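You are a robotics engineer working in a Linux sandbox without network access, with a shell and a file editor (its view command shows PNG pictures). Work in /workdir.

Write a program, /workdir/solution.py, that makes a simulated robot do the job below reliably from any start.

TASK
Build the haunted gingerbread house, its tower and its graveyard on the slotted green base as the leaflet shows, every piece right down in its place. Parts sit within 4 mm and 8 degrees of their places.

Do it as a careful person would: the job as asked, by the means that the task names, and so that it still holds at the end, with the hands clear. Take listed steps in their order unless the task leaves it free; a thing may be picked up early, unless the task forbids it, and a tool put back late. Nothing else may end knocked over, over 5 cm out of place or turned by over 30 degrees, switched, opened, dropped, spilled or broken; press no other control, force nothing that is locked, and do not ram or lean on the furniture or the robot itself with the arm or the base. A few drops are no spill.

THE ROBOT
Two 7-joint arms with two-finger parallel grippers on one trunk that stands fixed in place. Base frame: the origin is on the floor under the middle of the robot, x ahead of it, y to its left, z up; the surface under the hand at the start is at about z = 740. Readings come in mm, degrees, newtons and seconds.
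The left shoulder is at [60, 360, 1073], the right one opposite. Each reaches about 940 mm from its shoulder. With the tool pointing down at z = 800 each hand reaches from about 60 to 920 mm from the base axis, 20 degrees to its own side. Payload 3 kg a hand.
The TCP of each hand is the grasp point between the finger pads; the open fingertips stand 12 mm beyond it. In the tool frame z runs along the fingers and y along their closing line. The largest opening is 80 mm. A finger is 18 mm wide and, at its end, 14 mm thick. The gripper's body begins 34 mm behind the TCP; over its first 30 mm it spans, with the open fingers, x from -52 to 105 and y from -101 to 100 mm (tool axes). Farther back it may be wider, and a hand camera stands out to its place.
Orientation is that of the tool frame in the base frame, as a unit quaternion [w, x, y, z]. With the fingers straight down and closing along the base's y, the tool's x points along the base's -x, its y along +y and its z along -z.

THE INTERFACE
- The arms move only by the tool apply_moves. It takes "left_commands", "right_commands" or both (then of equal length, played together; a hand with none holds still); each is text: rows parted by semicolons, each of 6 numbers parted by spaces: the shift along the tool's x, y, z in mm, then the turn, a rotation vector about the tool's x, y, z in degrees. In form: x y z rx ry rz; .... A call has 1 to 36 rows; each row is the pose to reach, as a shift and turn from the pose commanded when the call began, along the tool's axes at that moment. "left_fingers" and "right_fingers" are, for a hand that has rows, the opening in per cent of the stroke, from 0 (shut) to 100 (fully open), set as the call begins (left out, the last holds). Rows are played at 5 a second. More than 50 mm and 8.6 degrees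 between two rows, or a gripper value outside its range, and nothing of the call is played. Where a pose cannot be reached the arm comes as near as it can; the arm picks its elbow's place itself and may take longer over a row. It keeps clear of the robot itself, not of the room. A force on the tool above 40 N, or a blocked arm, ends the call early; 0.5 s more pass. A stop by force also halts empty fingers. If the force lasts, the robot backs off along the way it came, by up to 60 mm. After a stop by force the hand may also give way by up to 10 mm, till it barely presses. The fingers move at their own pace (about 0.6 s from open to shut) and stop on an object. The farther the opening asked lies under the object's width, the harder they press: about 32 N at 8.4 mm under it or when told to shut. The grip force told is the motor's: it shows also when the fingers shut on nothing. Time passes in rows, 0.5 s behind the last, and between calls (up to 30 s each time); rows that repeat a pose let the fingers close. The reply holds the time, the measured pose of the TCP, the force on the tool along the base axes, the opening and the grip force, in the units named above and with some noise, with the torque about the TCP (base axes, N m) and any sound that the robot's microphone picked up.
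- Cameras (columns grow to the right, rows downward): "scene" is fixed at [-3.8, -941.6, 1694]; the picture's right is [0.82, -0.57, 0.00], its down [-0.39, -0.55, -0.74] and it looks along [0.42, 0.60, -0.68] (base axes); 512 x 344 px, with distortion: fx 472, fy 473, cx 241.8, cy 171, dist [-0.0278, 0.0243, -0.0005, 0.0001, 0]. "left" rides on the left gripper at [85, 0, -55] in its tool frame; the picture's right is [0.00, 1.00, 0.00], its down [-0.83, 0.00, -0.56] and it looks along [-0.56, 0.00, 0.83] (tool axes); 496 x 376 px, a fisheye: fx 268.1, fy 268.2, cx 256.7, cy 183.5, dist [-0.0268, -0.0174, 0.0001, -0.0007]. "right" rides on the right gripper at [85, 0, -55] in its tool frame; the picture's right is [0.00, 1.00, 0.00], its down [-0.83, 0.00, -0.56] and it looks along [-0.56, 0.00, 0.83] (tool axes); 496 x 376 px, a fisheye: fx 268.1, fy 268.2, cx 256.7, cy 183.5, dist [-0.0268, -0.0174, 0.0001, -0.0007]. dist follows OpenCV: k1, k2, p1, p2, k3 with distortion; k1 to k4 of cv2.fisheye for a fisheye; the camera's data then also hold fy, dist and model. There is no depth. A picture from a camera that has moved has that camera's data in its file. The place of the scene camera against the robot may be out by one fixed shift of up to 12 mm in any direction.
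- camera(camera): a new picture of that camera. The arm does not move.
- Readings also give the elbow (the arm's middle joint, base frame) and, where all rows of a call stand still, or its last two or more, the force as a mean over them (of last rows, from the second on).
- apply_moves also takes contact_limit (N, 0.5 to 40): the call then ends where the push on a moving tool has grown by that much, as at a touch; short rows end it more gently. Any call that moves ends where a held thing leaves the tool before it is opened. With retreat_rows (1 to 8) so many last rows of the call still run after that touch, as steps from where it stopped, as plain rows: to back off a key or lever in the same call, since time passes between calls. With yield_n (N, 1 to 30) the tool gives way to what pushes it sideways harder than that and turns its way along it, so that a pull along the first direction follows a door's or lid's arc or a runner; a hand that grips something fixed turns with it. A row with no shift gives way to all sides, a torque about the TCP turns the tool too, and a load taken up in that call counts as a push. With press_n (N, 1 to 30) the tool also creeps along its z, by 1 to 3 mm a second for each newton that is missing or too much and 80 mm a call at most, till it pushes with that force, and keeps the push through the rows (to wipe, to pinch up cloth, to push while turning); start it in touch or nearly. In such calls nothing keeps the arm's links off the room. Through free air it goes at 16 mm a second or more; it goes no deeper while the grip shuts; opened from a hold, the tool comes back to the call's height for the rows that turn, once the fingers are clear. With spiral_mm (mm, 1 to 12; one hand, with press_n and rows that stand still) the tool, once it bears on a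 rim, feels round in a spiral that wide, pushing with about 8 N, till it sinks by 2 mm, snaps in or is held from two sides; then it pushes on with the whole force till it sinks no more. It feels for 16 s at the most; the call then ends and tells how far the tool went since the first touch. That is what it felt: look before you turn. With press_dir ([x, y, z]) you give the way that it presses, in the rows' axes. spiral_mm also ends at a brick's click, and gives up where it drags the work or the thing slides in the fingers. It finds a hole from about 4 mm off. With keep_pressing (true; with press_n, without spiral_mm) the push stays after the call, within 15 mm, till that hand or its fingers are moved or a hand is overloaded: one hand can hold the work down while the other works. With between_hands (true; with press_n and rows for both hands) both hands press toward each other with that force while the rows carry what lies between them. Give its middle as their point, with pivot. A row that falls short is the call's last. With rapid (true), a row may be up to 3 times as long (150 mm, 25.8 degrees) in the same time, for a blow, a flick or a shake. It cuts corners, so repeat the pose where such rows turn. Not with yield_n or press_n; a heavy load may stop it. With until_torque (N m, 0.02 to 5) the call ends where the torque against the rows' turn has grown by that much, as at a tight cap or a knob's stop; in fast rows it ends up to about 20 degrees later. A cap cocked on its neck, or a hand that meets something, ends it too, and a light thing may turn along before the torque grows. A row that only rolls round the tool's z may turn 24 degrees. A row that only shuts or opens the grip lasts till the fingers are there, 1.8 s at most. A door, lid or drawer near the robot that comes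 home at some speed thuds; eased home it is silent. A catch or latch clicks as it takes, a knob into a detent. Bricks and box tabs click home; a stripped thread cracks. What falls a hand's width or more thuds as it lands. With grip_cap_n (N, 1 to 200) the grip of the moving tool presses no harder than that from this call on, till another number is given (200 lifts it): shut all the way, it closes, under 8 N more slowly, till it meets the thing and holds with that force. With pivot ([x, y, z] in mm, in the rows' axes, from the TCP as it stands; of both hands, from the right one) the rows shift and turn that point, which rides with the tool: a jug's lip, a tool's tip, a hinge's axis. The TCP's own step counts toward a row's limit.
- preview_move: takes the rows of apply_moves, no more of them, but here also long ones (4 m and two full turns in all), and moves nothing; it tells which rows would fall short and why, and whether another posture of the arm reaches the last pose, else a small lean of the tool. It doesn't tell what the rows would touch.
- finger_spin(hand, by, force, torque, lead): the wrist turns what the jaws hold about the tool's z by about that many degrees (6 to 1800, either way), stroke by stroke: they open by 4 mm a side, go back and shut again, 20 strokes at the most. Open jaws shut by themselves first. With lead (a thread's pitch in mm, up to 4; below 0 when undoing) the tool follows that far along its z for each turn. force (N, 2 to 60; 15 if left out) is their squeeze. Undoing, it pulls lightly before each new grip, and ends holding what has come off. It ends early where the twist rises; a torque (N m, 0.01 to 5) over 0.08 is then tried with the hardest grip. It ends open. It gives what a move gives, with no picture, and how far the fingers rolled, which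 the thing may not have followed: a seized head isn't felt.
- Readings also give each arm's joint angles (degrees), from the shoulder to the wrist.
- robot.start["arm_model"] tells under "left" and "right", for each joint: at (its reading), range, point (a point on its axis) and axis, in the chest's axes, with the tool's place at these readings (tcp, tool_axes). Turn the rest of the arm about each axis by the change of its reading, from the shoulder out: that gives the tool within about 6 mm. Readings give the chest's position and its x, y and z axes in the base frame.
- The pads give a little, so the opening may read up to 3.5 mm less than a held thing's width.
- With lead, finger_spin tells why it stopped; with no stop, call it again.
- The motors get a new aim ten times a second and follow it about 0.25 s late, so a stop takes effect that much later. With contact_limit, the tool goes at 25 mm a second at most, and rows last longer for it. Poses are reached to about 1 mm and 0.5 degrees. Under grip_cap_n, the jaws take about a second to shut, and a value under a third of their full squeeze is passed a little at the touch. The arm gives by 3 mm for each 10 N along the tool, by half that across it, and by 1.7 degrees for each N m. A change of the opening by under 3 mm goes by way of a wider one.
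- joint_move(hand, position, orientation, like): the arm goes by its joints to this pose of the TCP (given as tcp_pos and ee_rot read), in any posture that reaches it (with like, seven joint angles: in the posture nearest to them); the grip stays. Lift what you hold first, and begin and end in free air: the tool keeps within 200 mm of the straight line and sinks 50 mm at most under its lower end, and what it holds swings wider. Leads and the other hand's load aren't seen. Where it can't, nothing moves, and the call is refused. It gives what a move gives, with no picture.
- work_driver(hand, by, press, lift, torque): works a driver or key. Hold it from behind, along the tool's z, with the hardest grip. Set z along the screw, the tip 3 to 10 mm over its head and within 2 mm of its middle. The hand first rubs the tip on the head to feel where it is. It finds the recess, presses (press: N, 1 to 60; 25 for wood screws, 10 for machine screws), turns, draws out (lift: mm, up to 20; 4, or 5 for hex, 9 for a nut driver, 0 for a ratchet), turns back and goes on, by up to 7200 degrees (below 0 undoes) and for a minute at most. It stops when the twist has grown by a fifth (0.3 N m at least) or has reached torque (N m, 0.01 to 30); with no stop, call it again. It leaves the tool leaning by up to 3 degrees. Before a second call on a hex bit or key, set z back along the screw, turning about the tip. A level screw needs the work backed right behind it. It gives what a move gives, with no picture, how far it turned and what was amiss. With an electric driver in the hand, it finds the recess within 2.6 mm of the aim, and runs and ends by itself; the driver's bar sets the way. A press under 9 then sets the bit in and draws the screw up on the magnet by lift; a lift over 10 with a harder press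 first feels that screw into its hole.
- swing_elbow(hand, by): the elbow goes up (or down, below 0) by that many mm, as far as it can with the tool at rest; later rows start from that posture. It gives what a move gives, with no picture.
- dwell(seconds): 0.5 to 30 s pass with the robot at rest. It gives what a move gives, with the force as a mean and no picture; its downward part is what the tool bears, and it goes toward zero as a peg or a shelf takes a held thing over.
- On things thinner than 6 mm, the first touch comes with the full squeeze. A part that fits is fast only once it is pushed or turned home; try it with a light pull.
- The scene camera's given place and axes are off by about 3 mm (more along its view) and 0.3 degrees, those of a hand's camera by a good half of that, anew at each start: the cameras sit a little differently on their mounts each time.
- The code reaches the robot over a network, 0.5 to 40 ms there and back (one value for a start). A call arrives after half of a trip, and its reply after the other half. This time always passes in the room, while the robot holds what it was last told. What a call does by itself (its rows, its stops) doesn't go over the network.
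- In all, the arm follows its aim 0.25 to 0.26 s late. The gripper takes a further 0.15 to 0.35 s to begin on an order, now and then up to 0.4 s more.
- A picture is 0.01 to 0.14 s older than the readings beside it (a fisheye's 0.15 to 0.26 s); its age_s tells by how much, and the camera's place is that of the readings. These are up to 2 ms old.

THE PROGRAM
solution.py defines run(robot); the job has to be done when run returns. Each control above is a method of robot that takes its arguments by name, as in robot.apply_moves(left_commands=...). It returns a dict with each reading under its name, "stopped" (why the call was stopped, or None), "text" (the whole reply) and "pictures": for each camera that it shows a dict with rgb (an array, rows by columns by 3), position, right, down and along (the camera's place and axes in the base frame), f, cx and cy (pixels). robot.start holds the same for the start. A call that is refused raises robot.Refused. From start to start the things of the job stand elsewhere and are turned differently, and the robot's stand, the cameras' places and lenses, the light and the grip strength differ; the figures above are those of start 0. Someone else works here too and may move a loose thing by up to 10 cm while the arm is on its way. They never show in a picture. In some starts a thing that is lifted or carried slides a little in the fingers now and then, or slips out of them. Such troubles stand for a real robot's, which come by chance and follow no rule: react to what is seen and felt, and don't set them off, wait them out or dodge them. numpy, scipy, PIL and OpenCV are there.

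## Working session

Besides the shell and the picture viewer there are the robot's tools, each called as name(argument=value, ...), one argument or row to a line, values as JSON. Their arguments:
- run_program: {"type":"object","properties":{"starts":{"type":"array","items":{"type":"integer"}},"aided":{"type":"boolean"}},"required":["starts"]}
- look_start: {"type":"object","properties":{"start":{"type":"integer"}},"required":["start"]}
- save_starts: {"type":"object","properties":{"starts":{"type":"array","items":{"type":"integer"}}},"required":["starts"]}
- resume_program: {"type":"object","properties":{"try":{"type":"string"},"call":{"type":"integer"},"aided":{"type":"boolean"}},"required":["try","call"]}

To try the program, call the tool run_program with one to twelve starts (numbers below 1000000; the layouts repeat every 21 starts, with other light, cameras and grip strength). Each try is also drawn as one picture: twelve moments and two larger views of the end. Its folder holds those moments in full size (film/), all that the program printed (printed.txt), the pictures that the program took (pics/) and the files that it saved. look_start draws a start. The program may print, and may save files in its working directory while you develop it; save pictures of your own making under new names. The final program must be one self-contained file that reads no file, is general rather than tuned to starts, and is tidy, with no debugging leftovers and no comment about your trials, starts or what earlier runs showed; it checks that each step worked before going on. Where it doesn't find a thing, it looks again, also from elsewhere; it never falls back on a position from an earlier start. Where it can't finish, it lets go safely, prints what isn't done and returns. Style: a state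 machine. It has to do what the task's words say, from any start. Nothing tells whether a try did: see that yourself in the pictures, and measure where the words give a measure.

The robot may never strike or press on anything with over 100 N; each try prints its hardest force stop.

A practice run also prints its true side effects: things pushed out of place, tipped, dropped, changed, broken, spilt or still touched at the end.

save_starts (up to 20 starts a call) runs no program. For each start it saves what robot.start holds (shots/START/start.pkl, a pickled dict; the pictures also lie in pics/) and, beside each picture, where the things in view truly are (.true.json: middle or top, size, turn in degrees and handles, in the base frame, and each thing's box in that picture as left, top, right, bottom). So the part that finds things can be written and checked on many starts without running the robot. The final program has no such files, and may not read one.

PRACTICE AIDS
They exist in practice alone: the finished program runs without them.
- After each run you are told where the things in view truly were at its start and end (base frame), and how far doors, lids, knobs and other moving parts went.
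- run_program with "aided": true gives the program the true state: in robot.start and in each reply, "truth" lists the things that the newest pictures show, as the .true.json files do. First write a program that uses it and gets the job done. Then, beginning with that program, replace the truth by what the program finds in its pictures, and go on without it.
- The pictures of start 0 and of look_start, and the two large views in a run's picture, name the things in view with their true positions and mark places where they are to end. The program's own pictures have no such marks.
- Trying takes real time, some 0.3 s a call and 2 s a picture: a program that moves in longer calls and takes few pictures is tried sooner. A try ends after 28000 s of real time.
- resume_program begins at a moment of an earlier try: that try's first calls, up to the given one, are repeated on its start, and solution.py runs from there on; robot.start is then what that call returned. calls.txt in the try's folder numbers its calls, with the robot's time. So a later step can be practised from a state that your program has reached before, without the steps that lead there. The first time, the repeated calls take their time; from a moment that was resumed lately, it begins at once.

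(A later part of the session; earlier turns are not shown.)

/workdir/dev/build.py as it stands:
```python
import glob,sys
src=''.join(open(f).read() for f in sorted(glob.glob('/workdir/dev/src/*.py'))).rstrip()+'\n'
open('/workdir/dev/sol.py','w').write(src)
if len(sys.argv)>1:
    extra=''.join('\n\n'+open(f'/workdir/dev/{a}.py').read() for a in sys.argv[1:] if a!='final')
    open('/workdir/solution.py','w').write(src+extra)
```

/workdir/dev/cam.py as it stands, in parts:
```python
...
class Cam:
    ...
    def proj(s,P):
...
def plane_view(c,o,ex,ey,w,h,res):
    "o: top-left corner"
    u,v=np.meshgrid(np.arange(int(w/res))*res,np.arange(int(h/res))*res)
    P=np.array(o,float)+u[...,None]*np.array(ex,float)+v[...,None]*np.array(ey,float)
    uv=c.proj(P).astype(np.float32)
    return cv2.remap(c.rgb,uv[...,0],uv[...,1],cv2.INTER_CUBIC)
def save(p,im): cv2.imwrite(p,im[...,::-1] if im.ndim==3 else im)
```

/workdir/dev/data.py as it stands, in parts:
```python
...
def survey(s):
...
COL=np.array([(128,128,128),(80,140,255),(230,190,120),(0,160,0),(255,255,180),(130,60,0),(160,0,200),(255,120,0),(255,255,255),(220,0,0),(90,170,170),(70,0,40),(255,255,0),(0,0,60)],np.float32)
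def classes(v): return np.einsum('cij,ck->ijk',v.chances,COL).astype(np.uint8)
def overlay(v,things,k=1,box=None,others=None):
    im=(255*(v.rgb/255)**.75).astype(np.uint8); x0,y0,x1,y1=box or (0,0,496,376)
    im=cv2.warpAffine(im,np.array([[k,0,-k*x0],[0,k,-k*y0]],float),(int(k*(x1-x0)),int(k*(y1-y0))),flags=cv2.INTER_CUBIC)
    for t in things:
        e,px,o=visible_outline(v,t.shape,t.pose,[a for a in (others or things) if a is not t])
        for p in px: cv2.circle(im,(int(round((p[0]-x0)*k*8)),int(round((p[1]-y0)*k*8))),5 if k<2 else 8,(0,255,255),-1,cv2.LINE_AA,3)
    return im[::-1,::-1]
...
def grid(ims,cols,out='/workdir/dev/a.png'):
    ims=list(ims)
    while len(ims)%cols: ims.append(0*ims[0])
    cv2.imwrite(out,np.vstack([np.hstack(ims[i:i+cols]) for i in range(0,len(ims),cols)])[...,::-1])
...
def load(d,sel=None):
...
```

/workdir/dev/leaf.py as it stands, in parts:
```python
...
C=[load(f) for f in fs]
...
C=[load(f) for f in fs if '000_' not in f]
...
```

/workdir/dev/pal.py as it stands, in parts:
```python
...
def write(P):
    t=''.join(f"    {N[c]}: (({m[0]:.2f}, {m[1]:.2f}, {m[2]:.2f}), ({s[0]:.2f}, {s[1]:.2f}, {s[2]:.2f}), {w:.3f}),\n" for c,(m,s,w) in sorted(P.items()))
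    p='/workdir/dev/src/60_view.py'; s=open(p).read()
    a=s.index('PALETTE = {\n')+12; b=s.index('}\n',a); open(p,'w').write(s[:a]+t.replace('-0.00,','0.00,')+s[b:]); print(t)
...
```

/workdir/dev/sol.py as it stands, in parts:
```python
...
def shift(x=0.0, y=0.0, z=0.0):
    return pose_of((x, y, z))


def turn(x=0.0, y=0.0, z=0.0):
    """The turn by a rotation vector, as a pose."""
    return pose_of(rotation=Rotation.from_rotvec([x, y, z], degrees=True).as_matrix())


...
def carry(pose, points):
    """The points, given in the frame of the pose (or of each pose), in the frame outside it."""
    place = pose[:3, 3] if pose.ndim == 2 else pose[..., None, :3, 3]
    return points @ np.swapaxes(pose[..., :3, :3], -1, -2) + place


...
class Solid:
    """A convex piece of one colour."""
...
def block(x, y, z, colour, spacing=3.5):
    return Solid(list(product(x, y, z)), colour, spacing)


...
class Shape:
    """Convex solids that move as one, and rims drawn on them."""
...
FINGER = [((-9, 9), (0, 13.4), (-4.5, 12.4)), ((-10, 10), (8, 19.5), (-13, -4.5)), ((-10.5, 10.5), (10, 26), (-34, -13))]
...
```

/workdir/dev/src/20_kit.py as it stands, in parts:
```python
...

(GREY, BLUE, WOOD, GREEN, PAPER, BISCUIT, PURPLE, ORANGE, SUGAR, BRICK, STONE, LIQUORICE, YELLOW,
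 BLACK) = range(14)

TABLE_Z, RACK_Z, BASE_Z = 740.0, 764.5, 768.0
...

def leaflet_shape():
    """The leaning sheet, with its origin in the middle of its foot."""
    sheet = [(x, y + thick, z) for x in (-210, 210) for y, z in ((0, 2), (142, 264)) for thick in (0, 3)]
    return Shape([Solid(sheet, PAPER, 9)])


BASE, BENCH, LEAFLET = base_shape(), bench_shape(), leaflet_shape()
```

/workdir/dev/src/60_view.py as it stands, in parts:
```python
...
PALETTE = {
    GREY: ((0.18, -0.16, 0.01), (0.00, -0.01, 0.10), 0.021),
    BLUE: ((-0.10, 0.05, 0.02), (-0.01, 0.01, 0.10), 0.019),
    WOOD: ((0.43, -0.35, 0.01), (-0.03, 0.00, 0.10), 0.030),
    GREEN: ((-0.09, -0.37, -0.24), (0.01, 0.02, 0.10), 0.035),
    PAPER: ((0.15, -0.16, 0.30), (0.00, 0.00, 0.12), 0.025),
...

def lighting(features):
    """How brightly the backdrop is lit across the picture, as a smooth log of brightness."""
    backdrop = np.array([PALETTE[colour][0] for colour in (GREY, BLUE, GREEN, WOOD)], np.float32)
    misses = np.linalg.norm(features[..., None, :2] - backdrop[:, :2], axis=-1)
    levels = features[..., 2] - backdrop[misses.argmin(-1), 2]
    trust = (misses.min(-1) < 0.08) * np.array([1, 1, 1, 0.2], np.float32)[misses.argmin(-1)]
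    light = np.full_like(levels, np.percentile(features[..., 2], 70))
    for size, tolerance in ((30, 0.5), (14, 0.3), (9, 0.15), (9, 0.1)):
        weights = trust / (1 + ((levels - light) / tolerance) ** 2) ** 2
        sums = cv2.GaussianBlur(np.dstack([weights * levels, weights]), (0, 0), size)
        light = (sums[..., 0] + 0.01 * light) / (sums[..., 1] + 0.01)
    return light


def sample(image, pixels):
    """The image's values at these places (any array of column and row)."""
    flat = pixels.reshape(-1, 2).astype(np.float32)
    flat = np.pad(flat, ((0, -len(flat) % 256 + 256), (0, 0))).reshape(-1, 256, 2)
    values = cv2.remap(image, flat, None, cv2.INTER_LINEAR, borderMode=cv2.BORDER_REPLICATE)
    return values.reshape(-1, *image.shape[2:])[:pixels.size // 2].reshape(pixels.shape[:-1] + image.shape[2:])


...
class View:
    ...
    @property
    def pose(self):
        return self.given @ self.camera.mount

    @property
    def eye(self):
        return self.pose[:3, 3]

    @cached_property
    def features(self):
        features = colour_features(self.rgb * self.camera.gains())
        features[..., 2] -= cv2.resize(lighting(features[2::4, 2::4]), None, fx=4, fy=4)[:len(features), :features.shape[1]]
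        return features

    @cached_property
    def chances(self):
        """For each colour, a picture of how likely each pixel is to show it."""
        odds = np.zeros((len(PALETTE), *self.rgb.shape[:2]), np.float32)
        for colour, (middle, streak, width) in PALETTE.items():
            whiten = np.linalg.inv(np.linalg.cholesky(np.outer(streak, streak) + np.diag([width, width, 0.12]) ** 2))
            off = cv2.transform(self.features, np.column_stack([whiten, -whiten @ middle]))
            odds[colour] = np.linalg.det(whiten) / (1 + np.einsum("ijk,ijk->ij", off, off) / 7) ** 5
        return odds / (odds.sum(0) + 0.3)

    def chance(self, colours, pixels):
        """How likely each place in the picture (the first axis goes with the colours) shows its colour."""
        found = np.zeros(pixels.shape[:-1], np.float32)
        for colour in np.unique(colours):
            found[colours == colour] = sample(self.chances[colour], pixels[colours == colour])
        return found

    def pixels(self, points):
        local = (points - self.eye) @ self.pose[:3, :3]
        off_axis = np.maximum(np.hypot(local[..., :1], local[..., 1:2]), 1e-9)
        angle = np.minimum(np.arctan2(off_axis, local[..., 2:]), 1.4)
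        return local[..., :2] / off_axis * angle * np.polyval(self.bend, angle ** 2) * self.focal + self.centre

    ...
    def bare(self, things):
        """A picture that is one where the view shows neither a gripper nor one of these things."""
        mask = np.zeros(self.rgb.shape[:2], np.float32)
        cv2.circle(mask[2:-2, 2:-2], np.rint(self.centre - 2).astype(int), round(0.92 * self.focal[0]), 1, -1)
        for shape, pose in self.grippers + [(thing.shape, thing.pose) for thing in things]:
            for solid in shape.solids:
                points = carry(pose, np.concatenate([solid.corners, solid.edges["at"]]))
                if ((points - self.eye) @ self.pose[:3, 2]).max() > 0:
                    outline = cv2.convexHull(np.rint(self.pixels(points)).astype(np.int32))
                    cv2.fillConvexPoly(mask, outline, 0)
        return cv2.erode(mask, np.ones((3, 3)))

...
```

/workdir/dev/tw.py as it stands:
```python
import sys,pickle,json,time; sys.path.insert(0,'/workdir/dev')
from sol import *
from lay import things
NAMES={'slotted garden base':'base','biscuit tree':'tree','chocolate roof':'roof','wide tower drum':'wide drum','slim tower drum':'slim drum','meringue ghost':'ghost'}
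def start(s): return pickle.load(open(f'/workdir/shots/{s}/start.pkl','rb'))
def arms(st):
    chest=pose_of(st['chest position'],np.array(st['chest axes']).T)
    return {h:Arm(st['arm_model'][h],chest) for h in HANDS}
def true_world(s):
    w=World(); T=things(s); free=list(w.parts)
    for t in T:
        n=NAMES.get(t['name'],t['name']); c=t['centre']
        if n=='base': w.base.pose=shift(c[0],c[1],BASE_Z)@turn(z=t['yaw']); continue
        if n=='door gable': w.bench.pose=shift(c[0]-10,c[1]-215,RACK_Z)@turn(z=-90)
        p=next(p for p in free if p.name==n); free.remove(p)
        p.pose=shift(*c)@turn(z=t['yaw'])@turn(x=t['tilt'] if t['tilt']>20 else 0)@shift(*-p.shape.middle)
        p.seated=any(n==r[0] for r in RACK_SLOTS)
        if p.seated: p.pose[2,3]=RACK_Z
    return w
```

View /workdir/dev/a.png

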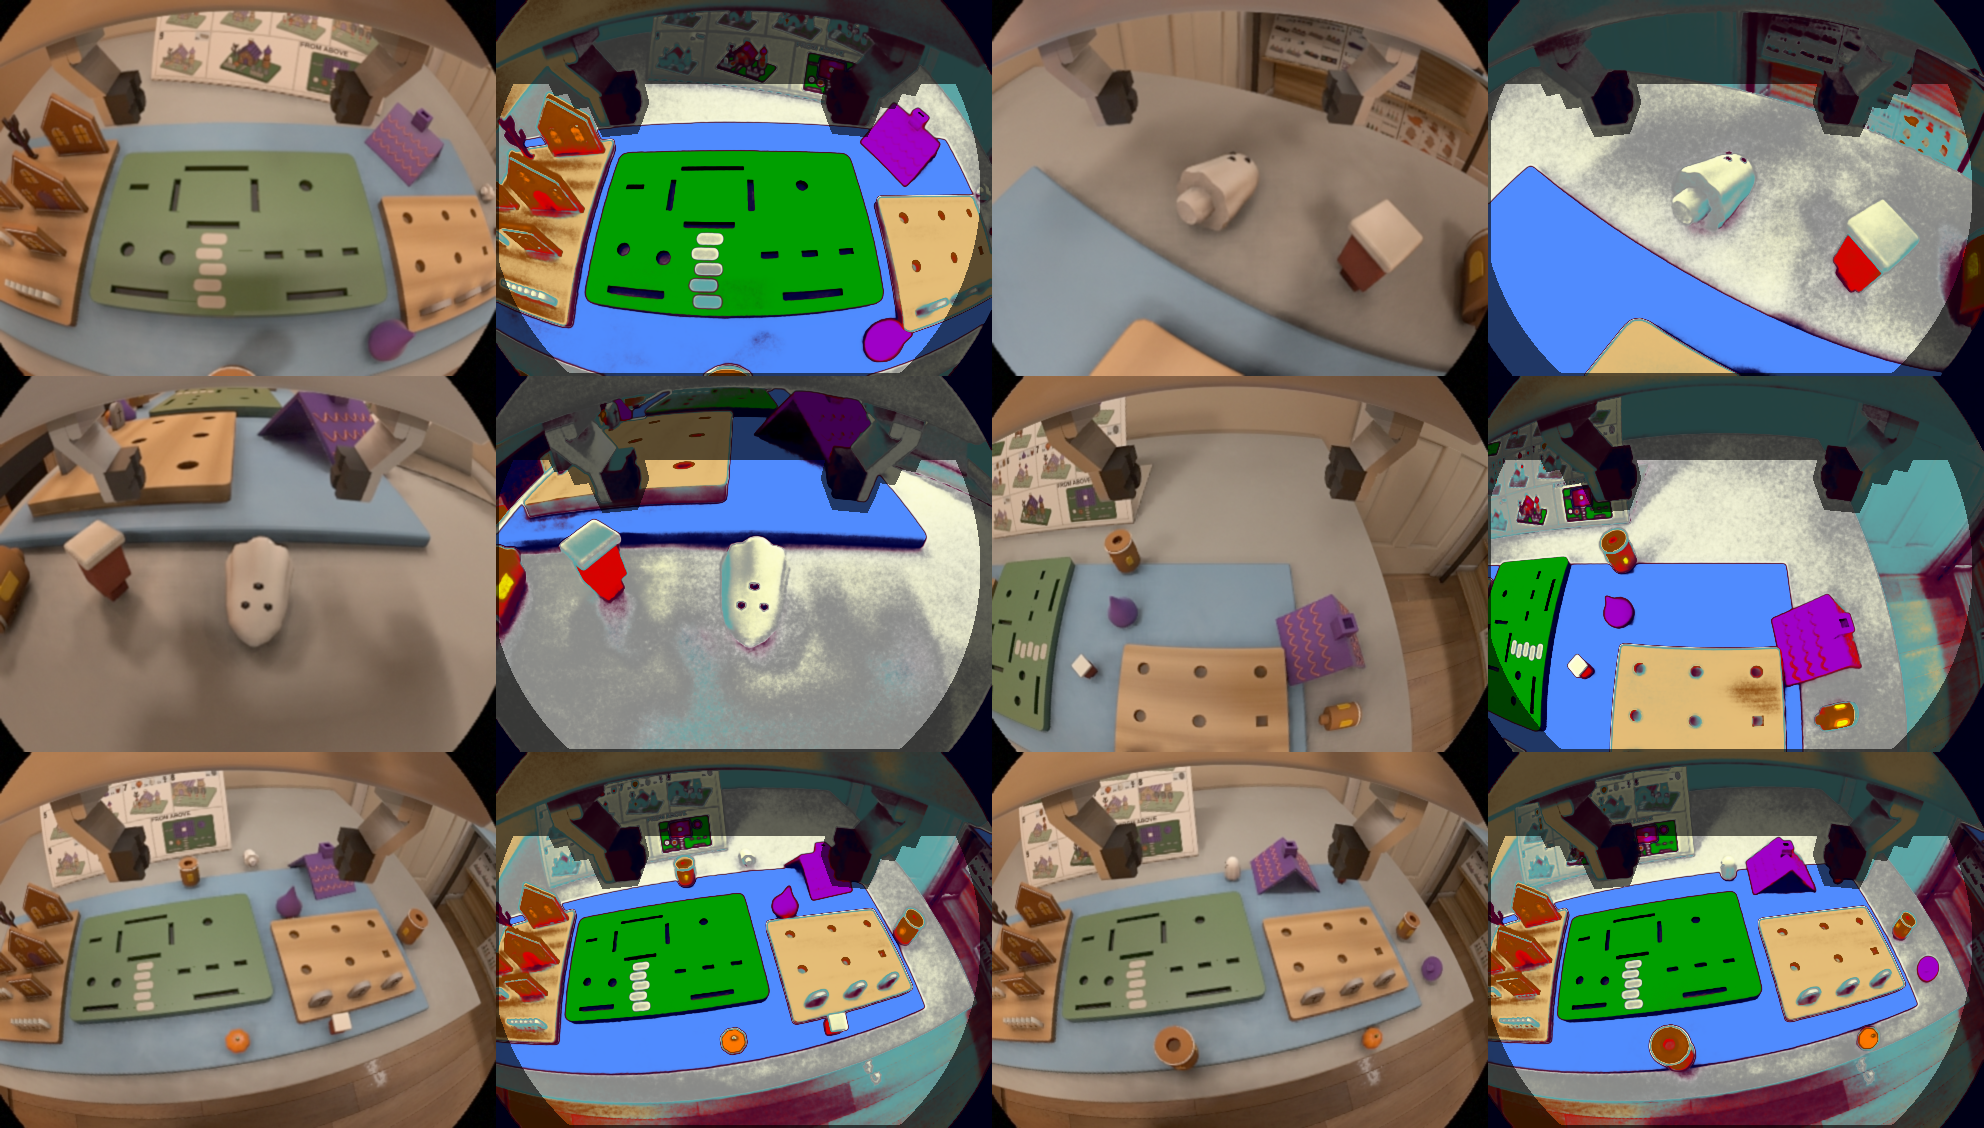

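```bash
cd /workdir/dev && cat leaf.py
```

```text
import sys,glob; sys.path.insert(0,'/workdir/dev')
from cam import *
fs=sorted(glob.glob('/workdir/runs/004_start0/pics/*right.png'))[-12:]
C=[load(f) for f in fs]
def px(j,i,x,y): # sheet col j,row i
    return (C[(3-j)*3+2-i],[495-(x-496*j),375-(y-376*i)])
br=tri([px(3,0,1771,370),px(3,2,1789,1013),px(1,2,945,1001),px(1,1,925,677),px(2,2,1380,1009)])
bl=tri([px(0,0,149,244),px(0,2,138,940),px(1,2,571,940),px(1,1,583,614)])
tr=tri([px(1,0,966,88),px(2,0,1414,85),px(3,0,1825,66)])
print(br,bl,tr,np.linalg.norm(br-bl),np.linalg.norm(tr-br))
ex=(br-bl)/np.linalg.norm(br-bl); ey=br-tr; ey-=ex*(ey@ex); H=np.linalg.norm(ey); ey/=H
W=np.linalg.norm(br-bl); o=bl-ey*H
print(o,ex,ey,W,H,np.cross(ex,ey))
fs+=sorted(glob.glob('/workdir/runs/005_start0/pics/0*[lr]*t.png'))
C=[load(f) for f in fs if '000_' not in f]
res=0.2
tiles=[]
def best(u0,v0,w,h,res):
    cen=o+ex*(u0+w/2)+ey*(v0+h/2)
    sc=[]
    for c in C:
        cs=[c.proj(o+ex*(u0+a*w)+ey*(v0+b*h)) for a in(0,1) for b in (0,1)]
        ok=all(20<q[0]<480 and 0<q[1]<262 for q in cs)
        sc.append(abs(np.cross(cs[1]-cs[0],cs[2]-cs[0]))*(1 if ok else .01))
    c=C[int(np.argmax(sc))]
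    return plane_view(c,o+ex*u0+ey*v0,ex,ey,w,h,res)
im=np.vstack([np.hstack([best(8+101*i,v,101,86,.21) for i in range(4)]) for v in (34,120,206)])
im=np.clip((im/255.)**.7*270,0,255).astype(np.uint8)
save('/workdir/dev/a.png',im)
```

```bash
cd /workdir/dev && export OMP_NUM_THREADS=1 OPENBLAS_NUM_THREADS=1 && cat > t.py <<'E'
exec(open('leaf.py').read().split('res=0.2')[0])
import numpy as np
def best(u0,v0,w,h,res):
    sc=[]
    for c in C:
        cs=[c.proj(o+ex*(u0+a*w)+ey*(v0+b*h)) for a in(0,1) for b in (0,1)]
        ok=all(20<q[0]<480 and 0<q[1]<262 for q in cs)
        a,b=cs[1]-cs[0],cs[2]-cs[0]
        sc.append(abs(a[0]*b[1]-a[1]*b[0])*(1 if ok else .01))
    c=C[int(np.argmax(sc))]
    return plane_view(c,o+ex*u0+ey*v0,ex,ey,w,h,res)
im=np.vstack([np.hstack([best(-10+110*i,v,110,80,.4) for i in range(4)]) for v in (-10,70,150,230)])
im=np.ascontiguousarray(np.clip((im/255.)**.7*270,0,255).astype(np.uint8))
for u in range(0,421,50): cv2.line(im,(int((u+10)/.4),0),(int((u+10)/.4),15),(255,0,0))
save('/workdir/dev/a.png',im)
E
python3 t.py
```

```text
[ 843.19580118 -340.40044071  742.89123479] [937.73233876  70.91083683 743.56289129] [ 983.35510049 -367.87410141 1005.83799751] 422.0362248614812 299.23307177038834
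[1076.76294067   38.52641908 1006.50163493] [-0.224001   -0.97458761 -0.00159147] [-0.464689    0.10824007 -0.87883344] 422.0362248614812 299.190644379306 [ 0.85667245 -0.19612004 -0.47712603]
```

View /workdir/dev/a.png

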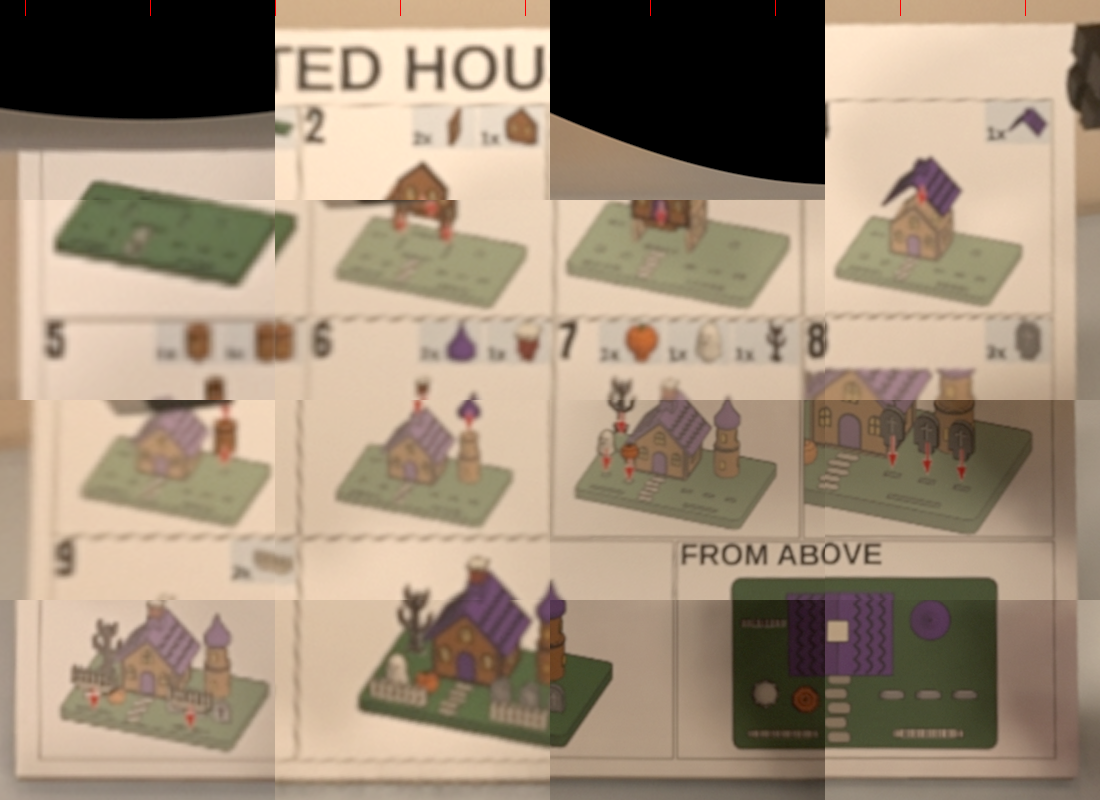

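```bash
cd /workdir && export OMP_NUM_THREADS=1 OPENBLAS_NUM_THREADS=1 && python3 - <<'E'
import re
p='dev/src/20_kit.py'; s=open(p).read()
s=s.replace('''(GREY, BLUE, WOOD, GREEN, PAPER, BISCUIT, PURPLE, ORANGE, SUGAR, BRICK, STONE, LIQUORICE, YELLOW,
 BLACK) = range(14)''','''PALE, BLUE, WOOD, GREEN, BISCUIT, PURPLE, ORANGE, BRICK, STONE, LIQUORICE, YELLOW, BLACK, SUGAR = range(13)''')
a=s.index('def leaflet_shape'); b=s.index('BASE, BENCH, LEAFLET =')
s=s[:a]+'''def leaflet_shape():
    """The leaning sheet and its green view from above, with the origin in the middle of its foot."""
    lean = shift(z=2) @ turn(x=-28.5)
    boxes = ((((-210, 210), (0, 3), (0, 299)), PALE), (((73, 179), (-0.5, 0), (12, 80)), GREEN))
    return Shape([Solid(carry(lean, np.array(list(product(*box)), float)), colour, 9) for box, colour in boxes])


'''+s[b:]
open(p,'w').write(s)
p='dev/src/60_view.py'; s=open(p).read()
a=s.index('def lighting'); b=s.index('def sample'); s=s[:a]+s[b:]
a=s.index("        features[..., 2] -= cv2.resize(lighting"); b=s.index("        return features\n")
s=s[:a]+'''        near = [np.linalg.norm(features[..., :2] - PALETTE[colour][0][:2], axis=-1) < 0.08 for colour in (BLUE, GREEN)]
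        levels = np.concatenate([features[..., 2][mask] - PALETTE[colour][0][2] for mask, colour in zip(near, (BLUE, GREEN))])
        features[..., 2] -= np.median(levels) if len(levels) > 2000 else np.percentile(features[..., 2], 75)
'''+s[b:]
s=re.sub(r"    PAPER: .*\n","",s); s=re.sub(r"    SUGAR: .*\n","",s)
s=re.sub(r"    GREY: .*\n","    PALE: ((0.17, -0.16, 0.10), (-0.02, 0.00, 0.20), 0.030),\n",s).replace("GREY","PALE")
s=s.replace('''        """For each colour, a picture of how likely each pixel is to show it."""
        odds = np.zeros((len(PALETTE), *self.rgb.shape[:2]), np.float32)''','''        """For each colour, a picture of how likely each pixel is to show it. Sugar is as pale as the
        table, so it is told by being a small patch that is brighter than all around it."""
        odds = np.zeros((len(PALETTE) + 1, *self.rgb.shape[:2]), np.float32)''')
s=s.replace('''        return odds / (odds.sum(0) + 0.3)
''','''        chances = odds / (odds.sum(0) + 0.3)
        pale = chances[PALE] + 0.7 * chances[STONE]
        glow = cv2.GaussianBlur(np.where(pale > 0.3, self.features[..., 2], np.float32(-0.6)), (0, 0), 1)
        size = round(30 * self.focal[0] / np.clip(self.eye[2] - TABLE_Z, 110, 400)) | 1
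        chances[SUGAR] = pale * np.clip(cv2.morphologyEx(glow, cv2.MORPH_TOPHAT, np.ones((size, size))) / 0.12 - 0.2, 0, 1)
        chances[STONE] = np.maximum(chances[STONE], chances[SUGAR])
        return chances
''')
s=s.replace('''    return Shape([block(*zip(a, b), PALE, 100) for a, b in zip(low - 1, high + 1)][:2 * len(FINGER) + 4])''','''    return Shape([block(*zip(a, b), PALE, 30) for a, b in zip(low - 1, high + 1)][:2 * len(FINGER) + 4])''')
s=s.replace('''                    outline = cv2.convexHull(np.rint(self.pixels(points)).astype(np.int32))
                    cv2.fillConvexPoly(mask, outline, 0)''','''                    pixels = np.rint(self.pixels(points)).astype(np.int32)
                    for piece in np.array_split(pixels[pixels[:, 0].argsort()], 1):
                        cv2.fillConvexPoly(mask, cv2.convexHull(piece), 0)''') if 0 else s
open(p,'w').write(s)
E
python3 dev/build.py
sed -i 's/^COL=.*/COL=np.array([(100,100,100),(80,140,255),(230,190,120),(0,160,0),(130,60,0),(160,0,200),(255,120,0),(220,0,0),(0,70,70),(70,0,40),(255,255,0),(0,0,60),(155,85,85)],np.float32)/; s/GREY/PALE/g; s/v.chances,COL).astype/v.chances,COL).clip(0,255).astype/' dev/data.py
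cd dev && cat > t.py <<'E'
from data import *
ims=[]
V=load('/workdir/runs/006_start21')
for v in [v for v in V if v.n in(34,39,36)]+[survey(s)[k] for s,k in((42+21,8),(50,7),(56,7))]:
    t=time.time(); v.chances; t1=time.time(); b=v.bare([]); print(t1-t,time.time()-t1)
    ims+=[overlay(v,[]),(classes(v)*(.4+.6*b[...,None])).astype(np.uint8)[::-1,::-1]]
grid(ims,4)
E
python3 t.py
```

```text
0.0377345085144043 0.0006902217864990234
0.04120230674743652 0.0006451606750488281
0.0417323112487793 0.0006306171417236328
0.04145097732543945 0.0006244182586669922
0.04404044151306152 0.0006208419799804688
0.043027400970458984 0.0006475448608398438
```

View /workdir/dev/a.png

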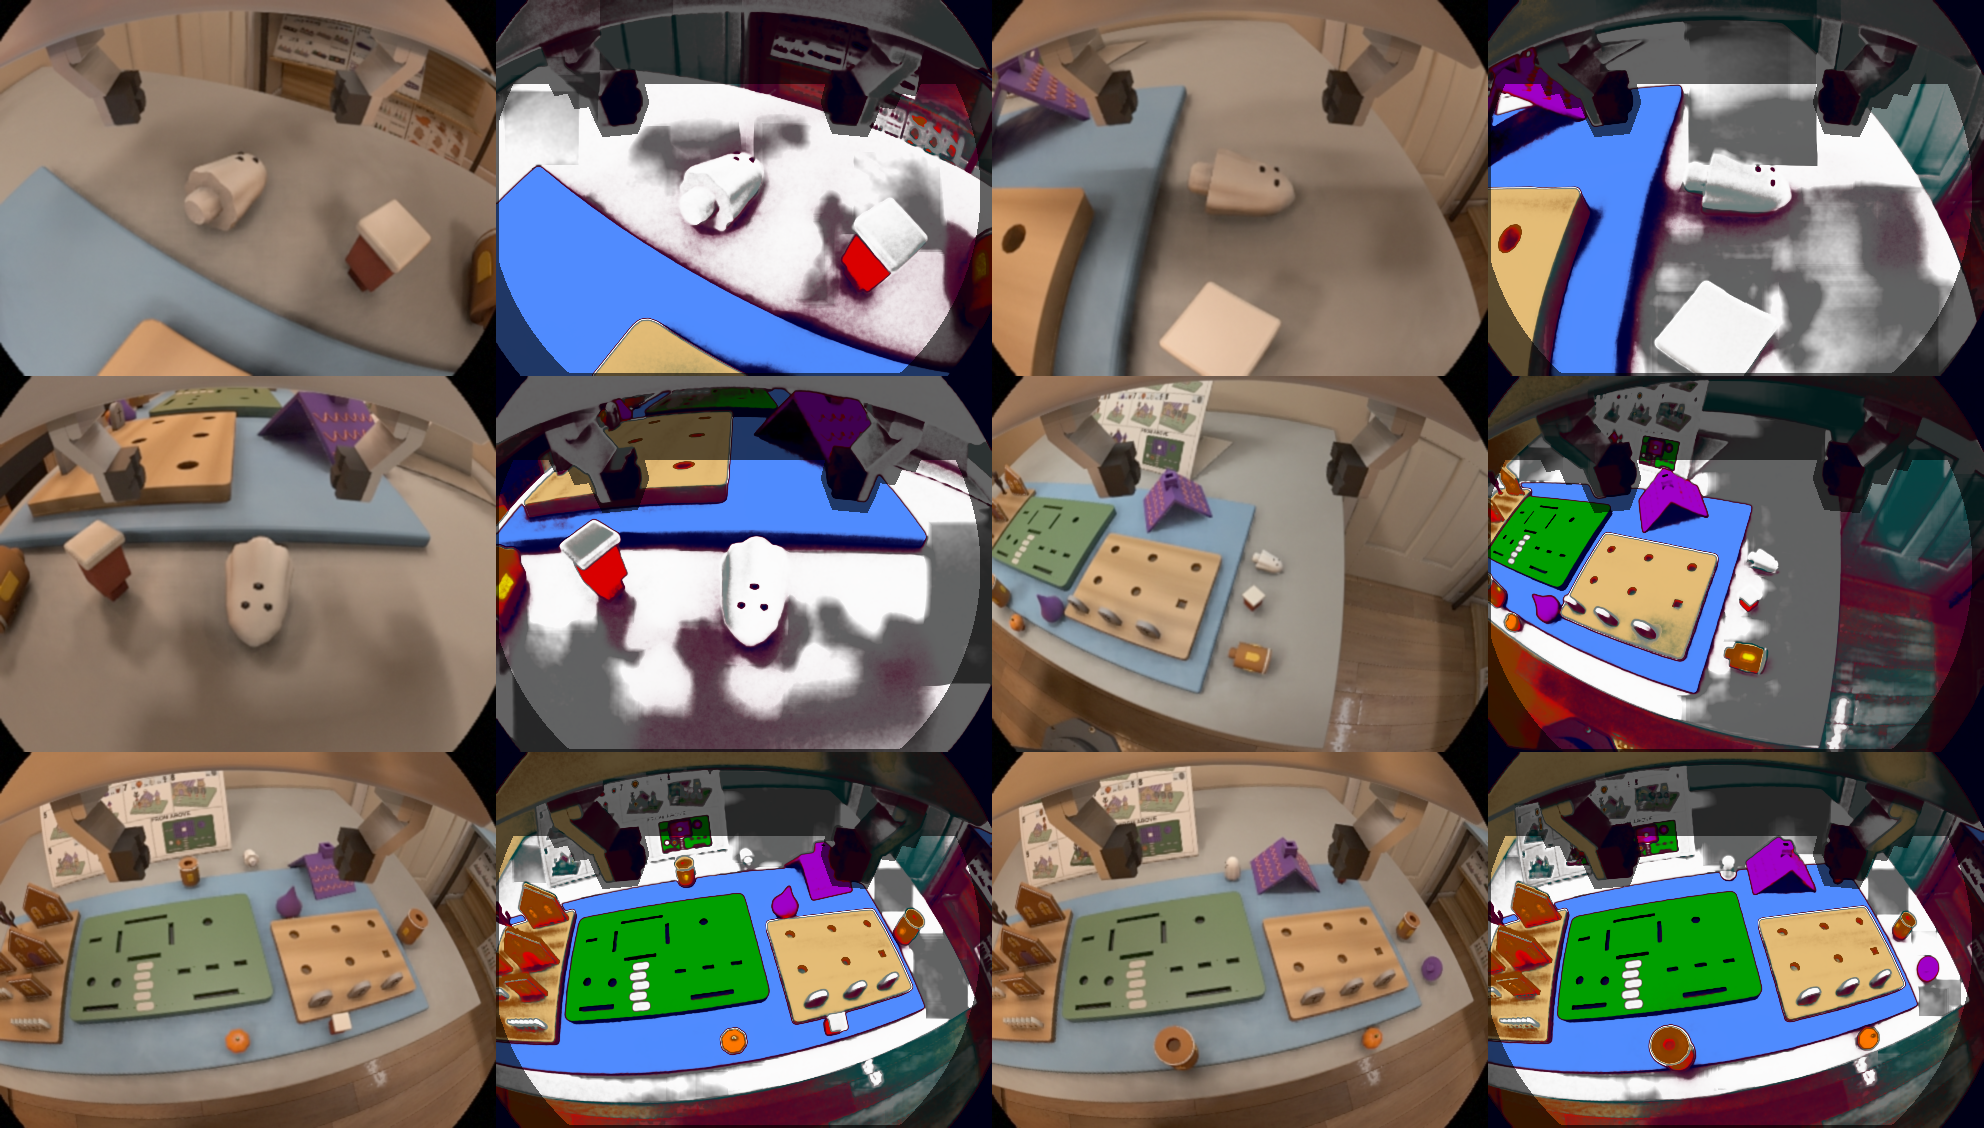

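```bash
cd /workdir && export OMP_NUM_THREADS=1 OPENBLAS_NUM_THREADS=1 && python3 - <<'E'
import re
p='dev/src/60_view.py'; s=open(p).read()
s=s.replace('''        """For each colour, a picture of how likely each pixel is to show it. Sugar is as pale as the
        table, so it is told by being a small patch that is brighter than all around it."""
        odds = np.zeros((len(PALETTE) + 1, *self.rgb.shape[:2]), np.float32)''','''        """For each colour, a picture of how likely each pixel is to show it."""
        odds = np.zeros((len(PALETTE), *self.rgb.shape[:2]), np.float32)''')
a=s.index('        pale = chances[PALE] + 0.7'); b=s.index('        return chances\n')
s=s[:a]+'''        chances[[PALE, STONE]] = chances[PALE] + chances[STONE]
'''+s[b:]
s=s.replace('''    def chance(self, colours, pixels):''','''    @cached_property
    def relief(self):
        """How much each pale pixel stands out from the pale ones around it, from 0 to 1."""
        pale, level = (self.chances[PALE] > 0.5).astype(np.float32), self.features[..., 2]
        size = 12 * self.focal[0] / np.clip(self.eye[2] - TABLE_Z, 110, 400)
        excess = level - cv2.GaussianBlur(pale * level, (0, 0), size) / (cv2.GaussianBlur(pale, (0, 0), size) + 1e-6)
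        return cv2.morphologyEx(np.clip(np.maximum(excess, -0.3 * excess) / 0.07 - 0.3, 0, 1), cv2.MORPH_CLOSE, np.ones((5, 5)))

    def chance(self, colours, pixels):''')
open(p,'w').write(s)
p='dev/src/20_kit.py'; s=open(p).read()
s=s.replace(", BLACK, SUGAR = range(13)",", BLACK = range(12)").replace("SUGAR","PALE")
open(p,'w').write(s)
E
python3 dev/build.py
sed -i 's/,(155,85,85)\],np.float32)/],np.float32)/' dev/data.py
cd dev && cat > t.py <<'E'
from data import *
ims=[]
V=load('/workdir/runs/006_start21')
for v,l in [(v,0) for v in V if v.n in(34,39,36)]+[(survey(s)[k],s%21) for s,k in((42+21,8),(50,7),(56,7))]:
    w=true_world(l)
    t=time.time(); v.relief; t1=time.time(); b=v.bare([]); print(t1-t,time.time()-t1)
    e=v.chances[PALE]*np.maximum(v.relief,1-v.bare([w.bench]))*b
    ims+=[overlay(v,[]),(np.dstack([e]*3)*255).astype(np.uint8)[::-1,::-1]]
grid(ims,4)
E
python3 t.py
```

```text
0.06455349922180176 0.0009312629699707031
0.06306219100952148 0.0008785724639892578
0.06283020973205566 0.0007941722869873047
0.05557107925415039 0.0007975101470947266
0.05463862419128418 0.0007960796356201172
0.056108951568603516 0.0008122920989990234
```

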